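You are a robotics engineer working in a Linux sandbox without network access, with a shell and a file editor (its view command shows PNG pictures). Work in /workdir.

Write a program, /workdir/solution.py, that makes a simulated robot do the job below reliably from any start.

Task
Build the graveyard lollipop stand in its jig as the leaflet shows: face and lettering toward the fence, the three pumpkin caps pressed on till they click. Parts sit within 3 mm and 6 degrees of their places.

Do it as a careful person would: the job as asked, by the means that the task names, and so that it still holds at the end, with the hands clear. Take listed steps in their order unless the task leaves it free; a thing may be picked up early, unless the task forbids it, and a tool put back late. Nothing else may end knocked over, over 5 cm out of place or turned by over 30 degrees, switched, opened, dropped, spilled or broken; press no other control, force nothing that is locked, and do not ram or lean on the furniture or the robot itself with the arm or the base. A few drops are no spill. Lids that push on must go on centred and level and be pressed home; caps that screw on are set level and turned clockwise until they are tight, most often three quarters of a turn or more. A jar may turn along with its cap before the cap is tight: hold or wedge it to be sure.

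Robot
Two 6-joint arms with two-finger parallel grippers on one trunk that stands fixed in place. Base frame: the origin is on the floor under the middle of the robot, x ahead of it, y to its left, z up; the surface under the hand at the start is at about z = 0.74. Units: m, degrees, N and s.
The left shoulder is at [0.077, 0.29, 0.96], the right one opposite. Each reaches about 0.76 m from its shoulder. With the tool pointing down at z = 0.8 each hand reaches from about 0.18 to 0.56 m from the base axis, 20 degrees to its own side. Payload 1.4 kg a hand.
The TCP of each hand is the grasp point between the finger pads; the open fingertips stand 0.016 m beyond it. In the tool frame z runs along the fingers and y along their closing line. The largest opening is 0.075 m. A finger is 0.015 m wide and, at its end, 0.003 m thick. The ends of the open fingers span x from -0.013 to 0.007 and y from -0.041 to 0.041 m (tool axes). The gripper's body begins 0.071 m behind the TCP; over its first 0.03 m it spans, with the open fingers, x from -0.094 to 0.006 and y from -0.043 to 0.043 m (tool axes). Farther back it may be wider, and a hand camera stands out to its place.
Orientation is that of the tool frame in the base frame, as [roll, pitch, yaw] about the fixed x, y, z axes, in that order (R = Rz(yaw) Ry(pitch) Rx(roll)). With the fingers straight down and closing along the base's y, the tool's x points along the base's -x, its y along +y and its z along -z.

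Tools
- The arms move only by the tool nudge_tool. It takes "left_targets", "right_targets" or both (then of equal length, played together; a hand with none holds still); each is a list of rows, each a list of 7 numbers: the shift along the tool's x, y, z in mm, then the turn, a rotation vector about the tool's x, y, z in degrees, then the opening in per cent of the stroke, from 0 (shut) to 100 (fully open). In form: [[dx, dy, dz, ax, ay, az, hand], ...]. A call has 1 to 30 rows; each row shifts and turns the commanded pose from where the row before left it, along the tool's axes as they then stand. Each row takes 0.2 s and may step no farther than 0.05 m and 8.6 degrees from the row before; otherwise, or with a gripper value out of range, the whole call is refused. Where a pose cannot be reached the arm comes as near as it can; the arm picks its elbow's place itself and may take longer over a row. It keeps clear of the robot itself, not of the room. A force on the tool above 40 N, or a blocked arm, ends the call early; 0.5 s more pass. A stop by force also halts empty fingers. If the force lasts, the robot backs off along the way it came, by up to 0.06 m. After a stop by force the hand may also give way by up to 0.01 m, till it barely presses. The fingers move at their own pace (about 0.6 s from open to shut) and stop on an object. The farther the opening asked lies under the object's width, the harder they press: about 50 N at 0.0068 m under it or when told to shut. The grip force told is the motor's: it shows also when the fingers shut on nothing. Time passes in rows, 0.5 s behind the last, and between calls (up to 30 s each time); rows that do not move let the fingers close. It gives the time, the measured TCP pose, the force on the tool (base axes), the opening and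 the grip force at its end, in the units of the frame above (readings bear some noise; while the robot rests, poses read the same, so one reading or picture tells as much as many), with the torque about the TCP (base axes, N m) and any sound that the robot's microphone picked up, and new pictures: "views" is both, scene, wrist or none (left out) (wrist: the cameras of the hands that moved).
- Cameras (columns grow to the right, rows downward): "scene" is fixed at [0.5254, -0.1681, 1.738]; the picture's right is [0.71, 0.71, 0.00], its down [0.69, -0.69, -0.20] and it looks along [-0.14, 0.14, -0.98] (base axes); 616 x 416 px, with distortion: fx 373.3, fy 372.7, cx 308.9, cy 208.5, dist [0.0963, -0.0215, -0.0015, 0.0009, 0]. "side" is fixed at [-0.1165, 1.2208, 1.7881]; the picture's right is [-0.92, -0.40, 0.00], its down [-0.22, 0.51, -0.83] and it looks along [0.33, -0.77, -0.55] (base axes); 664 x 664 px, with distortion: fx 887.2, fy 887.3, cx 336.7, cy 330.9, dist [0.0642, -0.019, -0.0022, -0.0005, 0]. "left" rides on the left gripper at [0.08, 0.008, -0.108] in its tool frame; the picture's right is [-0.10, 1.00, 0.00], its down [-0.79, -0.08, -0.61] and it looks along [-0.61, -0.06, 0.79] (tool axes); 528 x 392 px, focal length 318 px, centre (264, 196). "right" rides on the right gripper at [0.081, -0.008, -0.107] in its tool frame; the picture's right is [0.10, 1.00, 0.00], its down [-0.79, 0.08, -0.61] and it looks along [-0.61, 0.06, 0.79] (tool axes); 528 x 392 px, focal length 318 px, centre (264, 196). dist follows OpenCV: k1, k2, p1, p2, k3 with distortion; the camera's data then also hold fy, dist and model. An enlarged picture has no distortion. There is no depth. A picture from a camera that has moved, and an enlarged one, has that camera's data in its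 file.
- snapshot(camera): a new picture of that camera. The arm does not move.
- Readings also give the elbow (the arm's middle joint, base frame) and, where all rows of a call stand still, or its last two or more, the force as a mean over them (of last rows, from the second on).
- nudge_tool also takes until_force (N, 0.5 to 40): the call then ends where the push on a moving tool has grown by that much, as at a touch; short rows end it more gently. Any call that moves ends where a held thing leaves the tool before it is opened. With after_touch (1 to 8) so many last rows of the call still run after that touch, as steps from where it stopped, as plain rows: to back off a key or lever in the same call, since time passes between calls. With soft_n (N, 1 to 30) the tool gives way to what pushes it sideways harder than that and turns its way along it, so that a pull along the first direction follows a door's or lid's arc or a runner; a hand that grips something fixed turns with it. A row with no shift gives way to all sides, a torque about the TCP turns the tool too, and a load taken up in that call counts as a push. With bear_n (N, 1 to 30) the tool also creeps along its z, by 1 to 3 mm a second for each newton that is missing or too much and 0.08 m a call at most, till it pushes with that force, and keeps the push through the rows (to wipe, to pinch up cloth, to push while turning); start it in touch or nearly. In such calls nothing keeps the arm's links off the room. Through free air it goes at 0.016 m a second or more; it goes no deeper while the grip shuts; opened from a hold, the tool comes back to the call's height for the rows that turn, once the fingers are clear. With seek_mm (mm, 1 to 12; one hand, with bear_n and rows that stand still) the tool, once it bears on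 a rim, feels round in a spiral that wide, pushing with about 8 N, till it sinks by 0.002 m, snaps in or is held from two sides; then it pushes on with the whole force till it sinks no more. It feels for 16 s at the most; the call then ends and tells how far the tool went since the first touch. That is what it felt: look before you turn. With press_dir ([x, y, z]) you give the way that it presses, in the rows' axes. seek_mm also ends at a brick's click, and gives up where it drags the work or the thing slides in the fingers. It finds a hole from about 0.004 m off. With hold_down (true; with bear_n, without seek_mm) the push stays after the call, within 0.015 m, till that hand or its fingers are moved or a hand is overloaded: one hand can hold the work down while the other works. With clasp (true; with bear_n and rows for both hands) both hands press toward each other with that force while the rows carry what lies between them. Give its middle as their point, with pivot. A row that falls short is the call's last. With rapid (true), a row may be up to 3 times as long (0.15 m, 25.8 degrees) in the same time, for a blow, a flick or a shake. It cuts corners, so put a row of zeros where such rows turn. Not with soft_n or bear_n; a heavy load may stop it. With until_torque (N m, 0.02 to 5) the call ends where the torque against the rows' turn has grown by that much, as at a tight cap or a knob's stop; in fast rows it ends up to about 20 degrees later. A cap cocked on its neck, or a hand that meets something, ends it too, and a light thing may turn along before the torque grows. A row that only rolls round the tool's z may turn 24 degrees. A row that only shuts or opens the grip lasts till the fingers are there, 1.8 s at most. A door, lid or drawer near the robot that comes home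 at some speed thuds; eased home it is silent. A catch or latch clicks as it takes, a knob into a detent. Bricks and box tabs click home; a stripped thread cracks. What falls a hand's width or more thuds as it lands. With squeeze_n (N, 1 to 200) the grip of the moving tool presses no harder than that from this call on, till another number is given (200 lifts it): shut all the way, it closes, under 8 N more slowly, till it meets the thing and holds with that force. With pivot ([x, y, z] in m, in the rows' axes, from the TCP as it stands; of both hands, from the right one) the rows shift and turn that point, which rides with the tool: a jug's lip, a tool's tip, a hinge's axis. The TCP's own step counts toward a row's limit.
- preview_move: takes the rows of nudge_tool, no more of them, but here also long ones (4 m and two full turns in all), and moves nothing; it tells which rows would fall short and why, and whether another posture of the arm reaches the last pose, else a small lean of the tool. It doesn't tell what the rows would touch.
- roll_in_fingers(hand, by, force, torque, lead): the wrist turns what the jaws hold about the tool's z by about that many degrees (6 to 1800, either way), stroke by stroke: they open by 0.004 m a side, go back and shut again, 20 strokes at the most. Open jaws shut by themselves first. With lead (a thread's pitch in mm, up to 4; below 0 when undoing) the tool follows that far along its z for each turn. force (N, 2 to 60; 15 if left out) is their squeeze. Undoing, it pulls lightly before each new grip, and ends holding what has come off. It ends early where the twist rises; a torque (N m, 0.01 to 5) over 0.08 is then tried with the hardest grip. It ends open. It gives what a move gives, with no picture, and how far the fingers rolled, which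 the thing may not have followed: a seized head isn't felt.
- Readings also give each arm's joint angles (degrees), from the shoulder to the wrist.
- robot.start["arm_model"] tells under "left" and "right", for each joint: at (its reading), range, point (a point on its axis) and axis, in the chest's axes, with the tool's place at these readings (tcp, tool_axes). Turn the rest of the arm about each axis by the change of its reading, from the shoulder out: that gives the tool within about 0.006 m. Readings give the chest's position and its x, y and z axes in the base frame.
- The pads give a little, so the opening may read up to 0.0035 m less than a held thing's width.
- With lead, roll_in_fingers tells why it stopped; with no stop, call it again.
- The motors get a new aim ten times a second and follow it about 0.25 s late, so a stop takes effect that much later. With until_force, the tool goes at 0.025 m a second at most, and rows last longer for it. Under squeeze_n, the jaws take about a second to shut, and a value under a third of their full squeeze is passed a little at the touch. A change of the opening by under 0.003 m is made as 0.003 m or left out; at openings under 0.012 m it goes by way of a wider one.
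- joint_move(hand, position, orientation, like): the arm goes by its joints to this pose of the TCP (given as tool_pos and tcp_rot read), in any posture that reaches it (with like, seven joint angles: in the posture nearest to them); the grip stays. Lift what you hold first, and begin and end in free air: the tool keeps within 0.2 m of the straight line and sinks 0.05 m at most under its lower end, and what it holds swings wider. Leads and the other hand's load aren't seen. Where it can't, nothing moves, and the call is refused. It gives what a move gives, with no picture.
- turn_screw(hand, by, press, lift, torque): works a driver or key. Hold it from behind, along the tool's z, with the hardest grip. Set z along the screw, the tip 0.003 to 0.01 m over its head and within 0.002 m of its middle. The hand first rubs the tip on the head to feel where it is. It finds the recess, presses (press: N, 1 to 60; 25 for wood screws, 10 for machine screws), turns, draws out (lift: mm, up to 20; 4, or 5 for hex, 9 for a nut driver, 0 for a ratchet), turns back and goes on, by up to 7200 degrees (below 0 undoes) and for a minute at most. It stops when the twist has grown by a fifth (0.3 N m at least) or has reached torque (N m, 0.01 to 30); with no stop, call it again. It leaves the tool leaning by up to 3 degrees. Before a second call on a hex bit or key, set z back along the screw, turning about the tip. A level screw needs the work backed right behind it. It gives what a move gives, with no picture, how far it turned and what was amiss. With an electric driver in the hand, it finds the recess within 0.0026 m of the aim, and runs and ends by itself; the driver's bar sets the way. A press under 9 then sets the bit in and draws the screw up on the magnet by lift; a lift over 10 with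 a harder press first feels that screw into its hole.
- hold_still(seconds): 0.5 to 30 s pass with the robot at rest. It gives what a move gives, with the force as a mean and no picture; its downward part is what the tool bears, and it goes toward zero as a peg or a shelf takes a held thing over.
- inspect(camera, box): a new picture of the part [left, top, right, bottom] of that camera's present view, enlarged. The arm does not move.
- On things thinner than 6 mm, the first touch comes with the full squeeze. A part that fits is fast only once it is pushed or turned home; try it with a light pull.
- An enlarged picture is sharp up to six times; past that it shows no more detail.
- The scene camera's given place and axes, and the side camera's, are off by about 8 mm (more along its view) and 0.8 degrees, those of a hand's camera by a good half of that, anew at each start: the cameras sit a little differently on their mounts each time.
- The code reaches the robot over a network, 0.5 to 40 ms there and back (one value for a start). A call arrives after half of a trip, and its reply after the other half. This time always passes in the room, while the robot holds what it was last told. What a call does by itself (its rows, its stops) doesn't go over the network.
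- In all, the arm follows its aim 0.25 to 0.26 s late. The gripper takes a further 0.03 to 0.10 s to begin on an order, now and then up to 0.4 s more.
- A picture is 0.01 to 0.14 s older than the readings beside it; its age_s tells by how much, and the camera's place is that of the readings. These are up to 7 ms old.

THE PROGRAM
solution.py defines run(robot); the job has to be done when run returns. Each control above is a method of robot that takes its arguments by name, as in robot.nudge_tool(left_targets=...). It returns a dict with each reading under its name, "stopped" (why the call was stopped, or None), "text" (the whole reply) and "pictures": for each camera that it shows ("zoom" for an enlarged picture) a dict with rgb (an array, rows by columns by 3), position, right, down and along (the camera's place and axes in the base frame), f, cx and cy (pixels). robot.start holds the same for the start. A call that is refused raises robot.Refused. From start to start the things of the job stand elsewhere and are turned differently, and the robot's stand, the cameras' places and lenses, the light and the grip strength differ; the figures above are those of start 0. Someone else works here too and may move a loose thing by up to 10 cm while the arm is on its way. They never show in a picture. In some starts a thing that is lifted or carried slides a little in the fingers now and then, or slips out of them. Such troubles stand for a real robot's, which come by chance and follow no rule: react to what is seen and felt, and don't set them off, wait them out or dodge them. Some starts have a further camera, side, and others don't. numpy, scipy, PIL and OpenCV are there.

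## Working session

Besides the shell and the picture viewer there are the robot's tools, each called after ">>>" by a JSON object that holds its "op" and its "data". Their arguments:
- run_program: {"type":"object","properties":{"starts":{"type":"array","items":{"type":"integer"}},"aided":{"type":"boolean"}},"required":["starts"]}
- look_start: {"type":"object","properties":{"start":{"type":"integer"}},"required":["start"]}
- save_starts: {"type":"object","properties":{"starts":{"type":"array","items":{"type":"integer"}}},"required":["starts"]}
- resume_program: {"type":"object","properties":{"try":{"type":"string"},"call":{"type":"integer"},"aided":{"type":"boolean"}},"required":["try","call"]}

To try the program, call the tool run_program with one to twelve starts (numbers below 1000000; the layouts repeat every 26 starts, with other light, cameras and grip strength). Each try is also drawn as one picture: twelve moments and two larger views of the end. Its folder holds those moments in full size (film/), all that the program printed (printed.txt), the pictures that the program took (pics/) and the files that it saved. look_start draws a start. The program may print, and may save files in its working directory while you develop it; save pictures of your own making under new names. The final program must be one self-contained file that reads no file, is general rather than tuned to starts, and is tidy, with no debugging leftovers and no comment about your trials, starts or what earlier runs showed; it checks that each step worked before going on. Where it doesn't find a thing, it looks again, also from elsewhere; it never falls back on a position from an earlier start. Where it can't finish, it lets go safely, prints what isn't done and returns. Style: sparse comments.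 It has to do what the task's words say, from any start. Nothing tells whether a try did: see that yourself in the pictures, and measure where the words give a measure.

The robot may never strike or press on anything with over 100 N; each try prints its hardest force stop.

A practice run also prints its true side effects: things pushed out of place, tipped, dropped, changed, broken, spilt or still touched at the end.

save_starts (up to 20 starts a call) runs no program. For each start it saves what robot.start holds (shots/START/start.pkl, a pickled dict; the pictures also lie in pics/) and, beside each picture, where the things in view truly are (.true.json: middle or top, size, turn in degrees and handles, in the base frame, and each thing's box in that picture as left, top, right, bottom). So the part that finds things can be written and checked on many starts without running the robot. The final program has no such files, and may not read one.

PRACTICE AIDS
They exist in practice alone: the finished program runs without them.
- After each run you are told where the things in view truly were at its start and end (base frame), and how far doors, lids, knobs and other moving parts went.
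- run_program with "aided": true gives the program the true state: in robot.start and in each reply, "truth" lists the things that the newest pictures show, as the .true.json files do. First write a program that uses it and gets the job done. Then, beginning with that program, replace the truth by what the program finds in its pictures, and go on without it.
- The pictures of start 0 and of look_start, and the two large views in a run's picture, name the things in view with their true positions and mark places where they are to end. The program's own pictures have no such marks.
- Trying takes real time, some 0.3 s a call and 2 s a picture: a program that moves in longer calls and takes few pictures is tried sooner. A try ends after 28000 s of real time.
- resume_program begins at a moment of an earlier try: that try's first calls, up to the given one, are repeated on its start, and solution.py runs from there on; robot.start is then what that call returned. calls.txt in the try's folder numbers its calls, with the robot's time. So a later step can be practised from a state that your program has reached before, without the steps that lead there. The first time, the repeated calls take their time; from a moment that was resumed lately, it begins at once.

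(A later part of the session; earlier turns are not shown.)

```bash
cd /workdir; ls; ls src dev runs; cat src/10_geom.py
```

```text
dev
pics
runs
shots
solution.py
src
start0
dev:
cal0.py
cal1.py
cal2.py
cal_s0.py
exp1.py
exp2.py
exp3.py
exp4.py
kin.py
lib.py
mini.py
mont.py
rect.py
t1.py

runs:
002_start0
004_start3
005_start3
006_start0
007_start0
008_start0
009_start0

src:
10_geom.py
20_shapes.py
30_vision.py
"""Builds the graveyard lollipop stand.

The base in its jig serves to calibrate the arms and cameras. Each part is
found by fitting its shape to picture edges, picked with a planned grip (passed
between the hands where it has to be turned over), lined up over its place with
both hand cameras, and pushed home.
"""
import itertools

import cv2
import numpy as np
from scipy.optimize import least_squares
from scipy.spatial import ConvexHull, cKDTree
from scipy.spatial.transform import Rotation

MM, DEG = 1e-3, np.pi / 180
UP = np.array([0.0, 0.0, 1.0])
TABLE_Z = 0.740
BASE_Z = 0.766
RNG = np.random.default_rng(0)
norm = np.linalg.norm


class Trouble(Exception):
    """A step did not work out."""


# ---------------------------------------------------------------- geometry

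def frame(R=None, p=(0, 0, 0)):
    R = np.eye(3) if R is None else np.asarray(R)
    p = np.asarray(p, float)
    M = np.zeros(np.broadcast_shapes(R.shape[:-2], p.shape[:-1]) + (4, 4))
    M[..., :3, :3], M[..., :3, 3], M[..., 3, 3] = R, p, 1
    return M


def shift(x=0.0, y=0.0, z=0.0):
    return frame(None, np.stack(np.broadcast_arrays(x, y, z), -1))


def spin(axis, degrees):
    a = np.asarray(degrees, float) * DEG
    i, j = (axis + 1) % 3, (axis + 2) % 3
    M = np.zeros(a.shape + (4, 4))
    M[..., axis, axis] = M[..., 3, 3] = 1
    M[..., i, i] = M[..., j, j] = np.cos(a)
    M[..., j, i] = np.sin(a)
    M[..., i, j] = -np.sin(a)
    return M


def rx(degrees):
    return spin(0, degrees)


def ry(degrees):
    return spin(1, degrees)


def rz(degrees):
    return spin(2, degrees)


def inv(M):
    R = np.swapaxes(M[..., :3, :3], -1, -2)
    return frame(R, -(R @ M[..., :3, 3:])[..., 0])


def apply(M, X):
    X = np.asarray(X, float)
    if X.ndim == 1:
        return M[..., :3, :3] @ X + M[..., :3, 3]
    return X @ np.swapaxes(M[..., :3, :3], -1, -2) + M[..., None, :3, 3]


def unit(v):
    return v / np.maximum(norm(v, axis=-1, keepdims=True), 1e-12)


def motion(x):
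    """Rigid motion for a shift and a rotation vector."""
    return frame(Rotation.from_rotvec(x[..., 3:]).as_matrix(), x[..., :3])


def twist(M):
    return np.concatenate([M[..., :3, 3], Rotation.from_matrix(M[..., :3, :3]).as_rotvec()], -1)


def angle(u, v):
    return np.arccos(np.clip((unit(u) * unit(v)).sum(-1), -1, 1)) / DEG


def heading(M):
    return np.arctan2(M[1, 0], M[0, 0]) / DEG


def swing(u, v):
    """The smallest rotation that takes direction u to v."""
    return motion(np.r_[0, 0, 0, unit(np.cross(u, v)) * angle(u, v) * DEG])


def between(A, B, n):
    """n poses on the straight way from A to B, the last being B."""
    return A @ motion(np.arange(1, n + 1)[:, None] / n * twist(inv(A) @ B))


def adjoint(M):
    R = M[:3, :3]
    return np.block([[R, np.cross(M[:3, 3], R.T).T], [np.zeros((3, 3)), R]])


def grid(*axes):
    return [a.ravel() for a in np.meshgrid(*axes, indexing='ij')]


class Guess:
    """An uncertain pose: about @ motion(root @ z) @ inv(about) @ pose, z being unit noise."""

    def __init__(self, pose, mm=0.0, degrees=0.0, about=None):
        self.pose = pose
        self.about = frame(None, pose[:3, 3]) if about is None else about
        self.root = np.diag(np.r_[np.broadcast_to(mm, 3) * MM, np.broadcast_to(degrees, 3) * DEG])

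    def at(self, z):
        return self.about @ motion(z @ self.root.T) @ inv(self.about) @ self.pose

    def gain(self):
        return adjoint(self.about) @ self.root

    def narrowed(self, z, cov):
        new = Guess(self.at(z), about=self.about)
        new.root = self.root @ np.linalg.cholesky(cov + 1e-12 * np.eye(6))
        return new

    def spread(self, point):
        """Largest standard deviation of a point that rides on the pose."""
        A = self.gain()
        return norm(A[:3] + np.cross(A[3:].T, point).T, 2)


# -------------------------------------------------------------- kinematics

SIDE = {'left': -1, 'right': 1}
Q_LOW = np.array([-148.0, -88, 2, -88, 2, -118])
Q_HIGH = np.array([173.0, 118, 175, 88, 178, 118])
SHOULDER, UPPER, FORE, CRANK, WRIST, REACH, ASIDE = 0.02, 0.264, 0.245, 0.06, 0.074, 0.1665, 0.044
STRAIGHT = np.arctan2(CRANK, FORE) / DEG
LENS = {'left': shift(0.0797, 0.008, -0.1073) @ rz(95.7) @ rx(-37.86),
        'right': shift(0.0795, -0.0077, -0.1076) @ rz(84.5) @ rx(-37.86)}


def mount(hand):
    return np.array([0.06, -0.3 * SIDE[hand], 0.96])


def links(hand, q):
    """Frames of upper arm, forearm, wrist and tool."""
    s = SIDE[hand]
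    q = np.moveaxis(np.asarray(q, float), -1, 0)
    upper = frame(None, mount(hand)) @ rz(s * q[0]) @ shift(SHOULDER) @ ry(q[1])
    fore = upper @ shift(z=UPPER) @ ry(q[2])
    wrist = fore @ shift(-CRANK, 0, FORE) @ ry(q[3])
    tool = wrist @ shift(z=WRIST) @ rx(s * (q[4] - 90)) @ rz(s * q[5]) @ shift(ASIDE, 0, REACH)
    return upper, fore, wrist, tool


def forward(hand, q):
    return links(hand, q)[3]


def inverse(hand, M):
    """Joint angles for tool poses; NaN where the arm is too short."""
    s = SIDE[hand]
    w = apply(M, [-ASIDE, 0, -REACH]) - mount(hand)
    turn = np.arctan2(w[..., 1], w[..., 0]) / DEG
    R = rz(-turn) @ M
    lean = np.arcsin(np.clip(-R[..., 1, 2], -1, 1)) / DEG
    pitch = np.arctan2(R[..., 0, 2], R[..., 2, 2]) / DEG % 360
    R = rx(-lean) @ ry(-pitch) @ R
    roll = np.arctan2(R[..., 1, 0], R[..., 0, 0]) / DEG
    u = np.hypot(w[..., 0], w[..., 1]) - SHOULDER - WRIST * np.sin(pitch * DEG)
    v = w[..., 2] - WRIST * np.cos(pitch * DEG)
    fore = np.hypot(FORE, CRANK)
    k = (u * u + v * v - UPPER ** 2 - fore ** 2) / (2 * UPPER * fore)
    bend = np.arccos(np.where(np.abs(k) <= 1, k, np.nan))
    lift = (np.arctan2(u, v) - np.arctan2(fore * np.sin(bend), UPPER + fore * np.cos(bend))) / DEG
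    elbow = bend / DEG + STRAIGHT
    return np.stack([s * turn, lift, elbow, pitch - lift - elbow, 90 + s * lean, s * roll], -1)


def gravity(q):
    """Rough load on each joint, N m."""
    wrist = 1.5 * np.sin(q[..., 1:4].sum(-1) * DEG)
    elbow = wrist + 5.1 * np.sin((q[..., 1] + q[..., 2] - STRAIGHT) * DEG)
    shoulder = elbow + 8.5 * np.sin(q[..., 1] * DEG)
    zero = np.zeros_like(wrist)
    return np.stack([zero, shoulder, elbow, wrist, zero, zero], -1)


def tool_pose(yaw, tilt, roll=0.0):
    """Fingers down, then leant by tilt toward the heading yaw."""
    return rz(yaw) @ ry(180 - np.asarray(tilt, float)) @ rz(roll)
```

```bash
cd /workdir; cat src/20_shapes.py; cat src/30_vision.py; cat dev/lib.py; cat dev/t1.py
```

```text
# ------------------------------------------------------------------ shapes

class Shape:
    """Convex pieces (material, corners in mm) and outlines of dark marks on their faces."""

    def __init__(self, pieces, marks=(), floor=-np.inf):
        self.materials = np.array([material for material, _ in pieces])
        self.corners = [np.asarray(corners, float) * MM for _, corners in pieces]
        planes, edges, self.starts = [], [], []
        for k, corners in enumerate(self.corners):
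            hull = ConvexHull(corners)
            self.starts.append(len(planes))
            planes += list(np.unique(hull.equations.round(7), axis=0))
            for i, around in enumerate(hull.neighbors):
                for corner, j in enumerate(around):
                    n1, n2 = hull.equations[[i, j], :3]
                    if i < j and n1 @ n2 < 0.9999:
                        a, b = corners[np.delete(hull.simplices[i], corner)]
                        edges.append(np.r_[a, b, n1, n2, k])
        self.planes = np.array(planes)
        self.edges = np.array([e for e in edges if min(e[2], e[5]) > floor * MM])
        self.marks = np.array([np.r_[a * MM, b * MM, face] for loop, face in marks
                               for a, b in zip(loop, np.roll(loop, -1, 0))]).reshape(-1, 9)
        every = np.vstack(self.corners)
        self.low, self.high = every.min(0), every.max(0)
        self.middle = (self.low + self.high) / 2
        self.radius = norm(every - self.middle, axis=1).max()

    def cast(self, origin, rays):
        """Depth (in ray lengths, inf for a miss), piece and surface normal of the first hits."""
        along = rays @ self.planes[:, :3].T
        t = -(self.planes[:, :3] @ origin + self.planes[:, 3]) / np.where(along == 0, 1e-12, along)
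        entering = np.where(along < 0, t, -np.inf)
        enter = np.maximum.reduceat(entering, self.starts, axis=1)
        leave = np.minimum.reduceat(np.where(along >= 0, t, np.inf), self.starts, axis=1)
        enter = np.where((enter < leave) & (enter > 0), enter, np.inf)
        depth = enter.min(1)
        return depth, enter.argmin(1), self.planes[(entering == depth[:, None]).argmax(1), :3]


def block(x, y, z):
    return list(itertools.product(x, y, z))


def plate(outline):
    return [(x, y, z) for x in (-4.5, 4.5) for y, z in outline]


def both_sides(outline):
    return [plate(outline), plate([(-y, z) for y, z in outline])]


def mirrored(outline):
    return plate(list(outline) + [(-y, z) for y, z in outline])


def arch(radius, z, n):
    return [(radius * np.cos(a), z + radius * np.sin(a)) for a in np.linspace(0, np.pi, n + 1)]


def lathe(profile, n=24):
    a = np.arange(n) * 2 * np.pi / n
    grow = 1 + (np.pi / n) ** 2 / 3
    return [(grow * r * np.cos(t), grow * r * np.sin(t), z) for r, z in profile for t in a]


def ring(x, y, z, radius, n=20):
    return np.array(lathe([(radius, z)], n)) + (x, y, 0), UP


def slot(x, y):
    return np.array([(x + a * 4.9, y + b * 12.4, 0) for a, b in ((1, 1), (-1, 1), (-1, -1), (1, -1))]), UP


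def eye(y, z, wide, high):
    a = np.arange(14) * 2 * np.pi / 14
    return np.stack([np.full(14, -4.5), y - wide * np.cos(a), z + high * np.sin(a)], 1), np.array([-1.0, 0, 0])


def made_of(material, pieces):
    return [(material, corners) for corners in pieces]


# Places on the base: x away from the fence, y to the left, mm from its middle.
SLOTS = {'pegged': (20, -90), 'ghost': (50, -18), 'round': (-2, 98), 'cross': (-2, 40), 'pointed': (-2, -18)}
STICK_HOLES = {'yellow': (50, 112), 'purple': (50, 74), 'red': (50, 36)}
POST_HOLES = [(-52, -105), (-52, 0), (-52, 105)]

TAB = [('wood', mirrored([(12, -15), (12, 0)]))]
BRANCHES = (both_sides([(13, 48), (29.5, 60), (26, 68), (12, 64)])
            + both_sides([(29.5, 60), (42, 83), (36, 85), (26, 68)])
            + both_sides([(12, 83), (25, 95), (21, 102), (11, 97)])
            + both_sides([(25, 95), (30, 119), (24, 120), (21, 102)]))


def lollipop(colour):
    ball = [(4, 77), (10, 81), (13, 87), (13, 93), (10, 99), (4, 103)]
    return Shape([('stick', lathe([(2, 0), (2, 69)], 16)), (colour, lathe([(6, 68), (2.8, 77)], 16)),
                  (colour, lathe(ball, 16))])


SHAPES = {
    'base': Shape([('green', block((-70, 70), (-130, 130), (-26, 0)))],
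                  [slot(*p) for p in SLOTS.values()] + [ring(*p, 0, 2.4, 12) for p in STICK_HOLES.values()]
                  + [ring(*p, 0, 5.2) for p in POST_HOLES], floor=-1),
    'pegged': Shape(TAB + made_of('bark', [mirrored([(16, 0), (14, 18)]), mirrored([(14, 18), (12.6, 60)])]
                                  + both_sides([(5, 60), (12.6, 60), (11, 128), (6, 128), (5, 120)]) + BRANCHES)),
    'forked': Shape(made_of('bark', both_sides([(6, 0), (16, 0), (13, 48), (12.5, 64), (5, 64), (5, 8)])
                            + [mirrored([(12.5, 64), (10.5, 100), (8, 132), (0, 142)])] + BRANCHES)),
    'ghost': Shape(TAB + made_of('white', [mirrored([(23, 0), (20, 30)]),
                                           plate([(20, 30), (-20, 30)] + arch(18, 70, 10))]
                                 + both_sides([(20, 30), (29, 43), (25, 49), (19, 46)])),
                   [eye(-6, 74, 3.2, 4.4), eye(6, 74, 3.2, 4.4), eye(0, 62, 3.4, 5)]),
    'round': Shape(TAB + made_of('stone', [plate([(22, 0), (-22, 0)] + arch(22, 38, 10))])),
    'cross': Shape(TAB + made_of('stone', [mirrored([(18, 0), (18, 10)]), mirrored([(8, 10), (8, 72)]),
                                           mirrored([(22, 42), (22, 56)])])),
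    'pointed': Shape(TAB + made_of('stone', [mirrored([(22, 0), (22, 42), (13, 57), (0, 68)])])),
    'yellow': lollipop('yellow'), 'purple': lollipop('purple'), 'red': lollipop('red'),
    'post': Shape([('wood', lathe([(4.8, -14), (4.8, 0)])), ('black', lathe([(7.5, 0), (7.5, 22)])),
                   ('wood', lathe([(4, 22), (4, 41), (3, 42)]))]),
    'rail': Shape([('black', block((-10, 10), (-122, 122), (0, 9)))], [ring(0, y, 9, 4.8) for _, y in POST_HOLES]),
    'cap': Shape([('orange', lathe([(9, 0), (12, 4), (12, 12), (8, 17)], 16)),
                  ('green', lathe([(2.5, 17), (2.2, 23)], 12))]),
}

# The finger on the tool's +y side, shut.
FINGER = Shape(made_of('black', [
    [(-5, 0, 16), (6, 0, 16), (-4, 3, 16), (6, 3, 16), (-33, 0, -13), (6, 0, -13), (-30, 9.5, -13), (6, 9.5, -13)],
    [(-33, 0, -13), (6, 0, -13), (-30, 9.5, -13), (6, 9.5, -13), (-60, 1, -40), (6, 1, -40), (-60, 19, -40), (6, 19, -40)],
    [(-60, 1, -40), (6, 1, -40), (-60, 19, -40), (6, 19, -40)] + block((-94, 6), (2, 27), (-68, -53))]))
PALM = Shape(made_of('black', [block((-94, 6), (-43, 43), (-87, -63)), block((-94, -16), (-28, 28), (-200, -87)),
                               block((-16, 100), (-18, 18), (-134, -116))]))


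# ------------------------------------------------------------------ vision

# Per material: log(r/g), log(b/g), their tolerances, and the range of log brightness.
COLOURS = {
    'green': (-0.42, -0.68, 0.14, 0.25, 3.2, 5.3),
    'bark': (0.40, -0.28, 0.22, 0.25, 2.3, 4.3),
    'white': (0.15, -0.18, 0.12, 0.17, 4.2, 6.0),
    'stone': (0.14, -0.10, 0.12, 0.17, 3.6, 5.2),
    'stick': (0.15, -0.18, 0.12, 0.17, 4.4, 6.0),
    'wood': (0.36, -0.58, 0.14, 0.22, 3.8, 5.5),
    'black': (0.12, -0.10, 0.14, 0.20, 0.0, 4.2),
    'orange': (0.90, -0.85, 0.20, 0.35, 3.6, 5.2),
    'yellow': (0.42, -1.60, 0.18, 0.50, 3.5, 5.5),
    'purple': (0.90, 1.00, 0.50, 0.50, 2.5, 5.0),
    'red': (1.90, -0.05, 0.55, 0.35, 3.0, 5.2),
}
BASE_RGB = np.array([62.0, 97.0, 46.0])


def likeness(logs, material):
    red, blue, red_tol, blue_tol, dark, bright = COLOURS[material]
    r, g, b = logs[..., 0], logs[..., 1], logs[..., 2]
    level = (r + g + b) / 3
    off = (np.maximum(dark - level, 0) + np.maximum(level - bright, 0)) / 0.15
    return np.exp(-0.5 * (((r - g - red) / red_tol) ** 2 + ((b - g - blue) / blue_tol) ** 2 + off ** 2))


def sample(image, uv):
    uv = (uv - 0.5).astype(np.float32)
    return cv2.remap(image, uv[..., 0], uv[..., 1], cv2.INTER_LINEAR, borderMode=cv2.BORDER_REPLICATE)


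class Eye:
    """A camera at one moment; all its pictures share the pose."""

    def __init__(self, guess, balance=1.0):
        self.guess, self.balance = guess, balance

    @property
    def pose(self):
        return self.guess.pose


class View:
    def __init__(self, picture, eye):
        self.eye, self.f = eye, picture['f']
        self.centre = np.array([picture['cx'], picture['cy']])
        self.size = np.array(picture['rgb'].shape[1::-1])
        self.raw = picture['rgb']
        self.rgb = cv2.GaussianBlur((self.raw * eye.balance).astype(np.float32), (0, 0), 0.8)
        self.logs = np.log(self.rgb + 8)
        self.maps = {}

    def pixels(self, local):
        return self.centre + self.f * local[..., :2] / np.maximum(local[..., 2:], 1e-3)

    def project(self, X):
        return self.pixels(apply(inv(self.eye.pose), X))

    def ground(self, uv, z):
        """Where the rays through these pixels meet the level z."""
        ray = np.concatenate([(uv - self.centre) / self.f, np.ones(np.shape(uv)[:-1] + (1,))], -1)
        ray = ray @ self.eye.pose[:3, :3].T
        return self.eye.pose[:3, 3] + ray * (z - self.eye.pose[2, 3]) / ray[..., 2:]

    def shows(self, uv, margin=3):
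        return ((uv > margin) & (uv < self.size - margin)).all(-1)

    def colour(self, material, blur=0):
        if (material, blur) not in self.maps:
            self.maps[material, blur] = (cv2.GaussianBlur(self.colour(material), (0, 0), blur) if blur
                                         else likeness(self.logs, material))
        return self.maps[material, blur]

    def contrast(self, blur):
        """Edge strength in eight directions, widened by blur."""
        if blur not in self.maps:
            if blur:
                width = np.ones((2 * int(blur / 2) + 1,) * 2, np.uint8)
                layers = [cv2.GaussianBlur(cv2.dilate(m, width), (0, 0), 0.7 * blur) for m in self.contrast(0)]
            else:
                smooth = cv2.GaussianBlur(np.log(self.rgb + 20), (0, 0), 1.0)
                gx, gy = (cv2.Sobel(smooth, cv2.CV_32F, i, 1 - i) / 8 for i in (1, 0))
                xx, xy, yy = (gx * gx).sum(2), (gx * gy).sum(2), (gy * gy).sum(2)
                power = xx + yy + 1e-9
                layers = []
                for a in np.arange(8) * np.pi / 8:
                    share = (xx * np.cos(a) ** 2 + xy * np.sin(2 * a) + yy * np.sin(a) ** 2) / power
                    layers.append((share ** 6 * power / (power + 0.06 ** 2)).astype(np.float32))
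            self.maps[blur] = np.array(layers)
        return self.maps[blur]


def hidden(origin, X, blockers):
    """Which of the points X lie behind one of the (shape, pose) blockers."""
    out = np.zeros(len(X), bool)
    length = norm(X - origin, axis=1)
    rays = unit(X - origin)
    for shape, pose in blockers:
        to = apply(pose, shape.middle) - origin
        near = ~out & (norm(np.cross(rays, to), axis=1) < shape.radius) & (norm(to) - shape.radius < length)
        if near.any():
            depth = shape.cast(apply(inv(pose), origin), rays[near] @ pose[:3, :3])[0]
            out[near] = depth < length[near] - 1.5 * MM
    return out


RIM, FOLD, MARK = range(3)


class Outline:
    """Points along the edges that a shape shows in a view, with normals that point outward."""

    def __init__(self, shape, pose, view, blockers=(), count=350, margin=-3):
        local = inv(view.eye.pose) @ pose
        origin = inv(local)[:3, 3]
        E, marks = shape.edges, shape.marks
        front1, front2 = (((origin - E[:, :3]) * E[:, k:k + 3]).sum(1) > 0 for k in (6, 9))
        E = E[(front1 != front2) | (front1 & ((E[:, 6:9] * E[:, 9:12]).sum(1) < 0.5))]
        marks = marks[(unit(origin - marks[:, :3]) * marks[:, 6:]).sum(1) > 0.15]
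        a, b = np.vstack([E[:, :3], marks[:, :3]]), np.vstack([E[:, 3:6], marks[:, 3:6]])
        away = np.vstack([E[:, 6:9] + E[:, 9:12], np.cross(marks[:, 3:6] - marks[:, :3], marks[:, 6:])])
        piece = np.r_[E[:, 12], np.full(len(marks), -1)].astype(int)

        ua, ub = view.pixels(apply(local, a)), view.pixels(apply(local, b))
        length = np.minimum(norm(ub - ua, axis=1), 3000)
        ends = np.cumsum(length)
        spots = np.arange(1.0, ends[-1], 2.0)
        k = np.searchsorted(ends, spots)
        X = b[k] + (a[k] - b[k]) * ((ends[k] - spots) / length[k])[:, None]
        Y = apply(local, X)
        keep = np.flatnonzero(view.shows(view.pixels(Y), -margin) & (Y[:, 2] > 0.03))
        keep = keep[::max(1, len(keep) // (2 * count))]
        k, X, Y = k[keep], X[keep], Y[keep]
        side = unit(np.cross(X - origin, b[k] - a[k]))
        side *= np.where((side * away[k]).sum(1) < 0, -1, 1)[:, None]
        pixel = Y[:, 2:] / view.f

        mark = piece[k] < 0
        inner, inner_piece, inner_normal = shape.cast(origin, X - 0.02 * MM * side - origin)
        outer, outer_piece, outer_normal = shape.cast(origin, X + 0.3 * pixel * side - origin)
        seen = np.isfinite(inner) & (inner > 1 - 0.5 * MM / Y[:, 2])
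        material = shape.materials[np.where(mark, inner_piece, piece[k])]
        rim = ~np.isfinite(outer) | (shape.materials[outer_piece] != material)
        fold = (inner_normal * outer_normal).sum(1) < 0.6
        keep = np.flatnonzero(seen & (mark | rim | fold))
        keep = keep[~hidden(view.eye.pose[:3, 3], apply(pose, X[keep]), blockers)]
        self.X, self.material = X[keep], material[keep]
        self.kind = np.where(mark, MARK, np.where(rim, RIM, FOLD))[keep]
        self.uv = view.pixels(Y[keep])
        self.normal = unit((side[keep] @ local[:3, :3].T)[:, :2])
        self.view = view

    def __len__(self):
        return len(self.X)

    def score(self, poses, blur):
        """How well the picture agrees with the outline at each pose, summed over its points."""
        view = self.view
        pick = np.arange(0, len(self), max(1, len(self) // 100))
        local = (inv(view.eye.pose) @ poses).astype(np.float32)
        uv = view.pixels(self.X[pick].astype(np.float32) @ local[:, :3, :3].transpose(0, 2, 1) + local[:, None, :3, 3])
        shown = view.shows(uv, 1)
        n = self.normal[pick]
        turn = np.round(np.arctan2(n[:, 1], n[:, 0]) * 8 / np.pi).astype(int) % 8
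        ij = np.clip(uv, 0, view.size - 1).astype(int)
        total = view.contrast(blur)[turn, ij[..., 1], ij[..., 0]]
        inward = -n * np.where(self.kind[pick] == MARK, -1, 1)[:, None] * (1.5 + blur)
        for material in set(self.material[pick]):
            of = self.material[pick] == material
            colour = view.colour(material, 0.6 * blur)
            total[:, of] += 0.7 * sample(colour, uv[:, of] + inward[of])
            total[:, of] -= 0.5 * sample(colour, uv[:, of] - inward[of]) * (self.kind[pick][of] != FOLD)
        return np.average(np.where(shown, total, 0.35), 1, np.where(self.kind[pick] == FOLD, 0.5, 1)) * len(self)

    def match(self, reach):
        """Offset along each normal to the likeliest edge within reach (pixels), and its strength."""
        view, gap = self.view, 8
        steps = np.arange(-2 * np.ceil(reach) - gap, 2 * np.ceil(reach) + gap + 1) / 2
        uv = self.uv[:, None] + steps[:, None] * self.normal[:, None]
        rgb = sample(view.rgb, uv)
        mid, inside, outside = slice(gap, -gap), slice(gap - 5, -gap - 5), slice(gap + 5, 5 - gap)
        rise = rgb[:, gap + 2:2 - gap] - rgb[:, gap - 2:-gap - 2]
        slope = norm(rise, axis=2)
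        level = norm(rise / (rgb[:, mid] + 20), axis=2)
        strength = level ** 2 / (level ** 2 + 0.13 ** 2)
        for material in set(self.material):
            of = self.material == material
            like = likeness(np.log(rgb[of] + 8), material)
            kind = self.kind[of, None]
            dark = np.where(rise[of, :, 1] > 0, 1.0, 0.6 if material == 'black' else 0.0)
            strength[of] *= np.where(kind == MARK, dark * (0.25 + 0.75 * like[:, outside]),
                                     np.where(kind == RIM, (0.4 + 0.6 * like[:, inside]) * (1 - 0.4 * like[:, outside]),
                                              0.6 * (0.3 + 0.7 * np.minimum(like[:, inside], like[:, outside]))))
        peak = np.zeros(slope.shape, bool)
        peak[:, 1:-1] = (slope[:, 1:-1] >= slope[:, :-2]) & (slope[:, 1:-1] > slope[:, 2:])
        strength *= peak & view.shows(uv[:, mid], 2) & (np.abs(steps[mid]) <= reach)
        j = np.clip((strength * np.exp(-(steps[mid] / reach) ** 2)).argmax(1), 1, slope.shape[1] - 2)
        i = np.arange(len(j))
        bend = np.minimum(slope[i, j - 1] - 2 * slope[i, j] + slope[i, j + 1], -1e-6)
        return steps[mid][j] + np.clip(0.25 * (slope[i, j - 1] - slope[i, j + 1]) / bend, -0.5, 0.5), strength[i, j]

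    def jacobian(self, pose):
        """Change of each point's place along its normal with a small motion of the shape."""
        X = apply(pose, self.X)
        eye = self.view.eye.pose
        Y = apply(inv(eye), X)
        g = np.c_[self.normal, -(self.normal * Y[:, :2]).sum(1) / Y[:, 2]] * self.view.f / Y[:, 2:] @ eye[:3, :3].T
        return np.c_[g, np.cross(X, g)]


def search(shape, guess, views, blockers=(), particles=1500):
    """Coarse match by annealed sampling; returns the best z of the guess."""
    outlines = [Outline(shape, guess.pose, view, blockers, 150, 60) for view in views]
    outlines = [o for o in outlines if len(o) > 5]
    if not outlines:
        return np.zeros(6)
    J = np.vstack([o.jacobian(guess.pose) for o in outlines]) @ guess.gain()
    seen = J.T @ J / len(J)
    blurs = [b for b in (12, 6, 3) if b < 0.8 * np.sqrt(np.trace(seen))] + [1.5]
    count = sum(map(len, outlines))
    z = 1.3 * RNG.standard_normal((particles, 6))
    z[0] = 0
    for blur in np.repeat(blurs, 3):
        poses = guess.at(z)
        score = sum(o.score(poses, blur) for o in outlines) / count - 0.004 * (z * z).sum(1)
        best = z[np.argsort(-score)[:particles // 40]]
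        jitter = np.linalg.cholesky(np.linalg.inv(seen / (0.5 * blur) ** 2 + 6 * np.eye(6)))
        steps = RNG.standard_normal((20 * len(best), 6)) @ jitter.T * RNG.uniform(0.3, 1.2, (20 * len(best), 1))
        z = np.vstack([best, np.repeat(best, 20, 0) + steps])
    return z[0]


class Fit:
    """Pose of a shape from picture edges; the poses of the eyes give way as far as they are uncertain."""

    def __init__(self, shape, guess, views, blockers=(), start=None):
        eyes = list(dict.fromkeys(view.eye for view in views))
        z = np.zeros((1 + len(eyes), 6))
        z[0] = search(shape, guess, views, blockers) if start is None else start
        cov = np.eye(z.size)
        self.support, self.points = 0.0, 0
        for reach in (7.0, 6.0, 5.0, 3.5, 2.5, 2.0):
            found = []
            for view in views:
                k = 1 + eyes.index(view.eye)
                pose = view.eye.pose @ inv(view.eye.guess.at(z[k])) @ guess.at(z[0])
                outline = Outline(shape, pose, view, blockers)
                if len(outline):
                    J = outline.jacobian(pose)
                    A = np.zeros((len(J), z.size))
                    A[:, :6], A[:, 6 * k:6 * k + 6] = J @ guess.gain(), -J @ view.eye.guess.gain()
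                    found.append((A, *outline.match(reach), outline.kind != FOLD))
            if not found:
                self.support, self.points = 0.0, 0
                break
            A, offset, strength, firm = map(np.concatenate, zip(*found))
            step = np.zeros(z.size)
            for scale in np.geomspace(reach / 2, max(0.6, reach / 5), 6):
                weight = strength / (1 + ((offset - A @ step) / scale) ** 2) ** 2 / (1 + scale) ** 2
                cov = np.linalg.inv(A.T @ (A * weight[:, None]) + np.eye(z.size))
                step = cov @ (A.T @ (weight * offset) - z.ravel())
            z += step.reshape(z.shape)
            agree = (np.abs(offset - A @ step) < 1.3) * np.minimum(strength / 0.3, 1)
            self.points = int(firm.sum())
            self.support = float(agree[firm].sum() / max(self.points, 1))
        self.z = z[0]
        self.guess = guess.narrowed(z[0], cov[:6, :6])
        self.pose = self.guess.pose


def sight(eye, shape, pose, views, blockers=(), least=0.55):
    """Corrects the eye's pose by a shape of known pose. Returns the fit, or None if it is poor."""
    prior = eye.guess
    stand_in = Guess(pose, about=prior.about)
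    stand_in.root = prior.root
    eye.guess = Guess(prior.pose)
    fit = Fit(shape, stand_in, views, blockers)
    if fit.support < least or fit.points < 30:
        eye.guess = prior
        return None
    eye.guess = Guess(pose @ inv(fit.pose) @ prior.pose, about=prior.about)
    eye.guess.root = fit.guess.root
    return fit


import glob as _g, pickle, json, sys, time
for _f in sorted(_g.glob('/workdir/src/[0-9]*.py')): exec(compile(open(_f).read(),_f,'exec'))
def campose(p): return frame(Rotation.from_matrix(np.array([p['right'],p['down'],p['along']]).T).as_matrix(),p['position'])
def loadpic(path):
    p=json.load(open(path+'.json')); p['rgb']=cv2.imread(path+'.png')[:,:,::-1].copy(); return p
def draw(view,items,blockers=(),sc=1):
    im=np.ascontiguousarray((255*(view.raw[:,:,::-1]/255)**0.7).astype(np.uint8))
    if sc!=1: im=cv2.resize(im,None,fx=sc,fy=sc,interpolation=cv2.INTER_CUBIC)
    for shape,pose in items:
        o=Outline(shape,pose,view,[b for b in blockers if b[1] is not pose],200)
        for uv,k in zip(o.uv,o.kind): cv2.circle(im,(int((uv[0]*sc-.5)*16),int((uv[1]*sc-.5)*16)),10,[(255,255,0),(255,0,255),(0,255,255)][k],-1,cv2.LINE_AA,4)
    return im
def sheet(I,n,path='/tmp/m0.png',maxw=1600):
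    H=max(i.shape[0] for i in I); W=max(i.shape[1] for i in I)
    I=[cv2.copyMakeBorder(i,0,H-i.shape[0],0,W-i.shape[1],cv2.BORDER_CONSTANT) for i in I]
    while len(I)%n: I.append(I[0]*0)
    M=np.vstack([np.hstack(I[k:k+n]) for k in range(0,len(I),n)])
    if M.shape[1]>maxw: M=cv2.resize(M,None,fx=maxw/M.shape[1],fy=maxw/M.shape[1],interpolation=cv2.INTER_AREA)
    cv2.imwrite(path,M)
np.set_printoptions(precision=3,suppress=True,linewidth=200)
from lib import *
L=pickle.load(open('../runs/006_start0/log.pkl','rb'))[1:]
ref={l['r']['clock']:l['Cp'] for l in pickle.load(open('/tmp/L1.pkl','rb'))[0]}
base=shift(0.49,-0.02,BASE_Z); I=[]
for l in L[::3]:
    C=campose(l['pic']); e=Eye(Guess(C,14,2.5)); v=View(l['pic'],e); t=time.time()
    tool=C@inv(LENS[l['hand']]); B=[(FINGER,tool@shift(y=0.0375)),(FINGER,tool@shift(y=-0.0375)@np.diag([1,-1,1,1.]))]
    f=sight(e,SHAPES["base"],base,[v],B)
    d=twist(inv(ref[l['r']['clock']])@inv(base)@e.pose) if l['r']['clock'] in ref else np.zeros(6)
    print(l['hand'],f and (round(f.support,2),f.points),d[:3]*1000,d[3:]/DEG,round(time.time()-t,2),round(e.guess.spread(base[:3,3])*1000,2))
    I.append(draw(v,[(SHAPES['base'],base)],B))
sheet(I[::4],3)
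```

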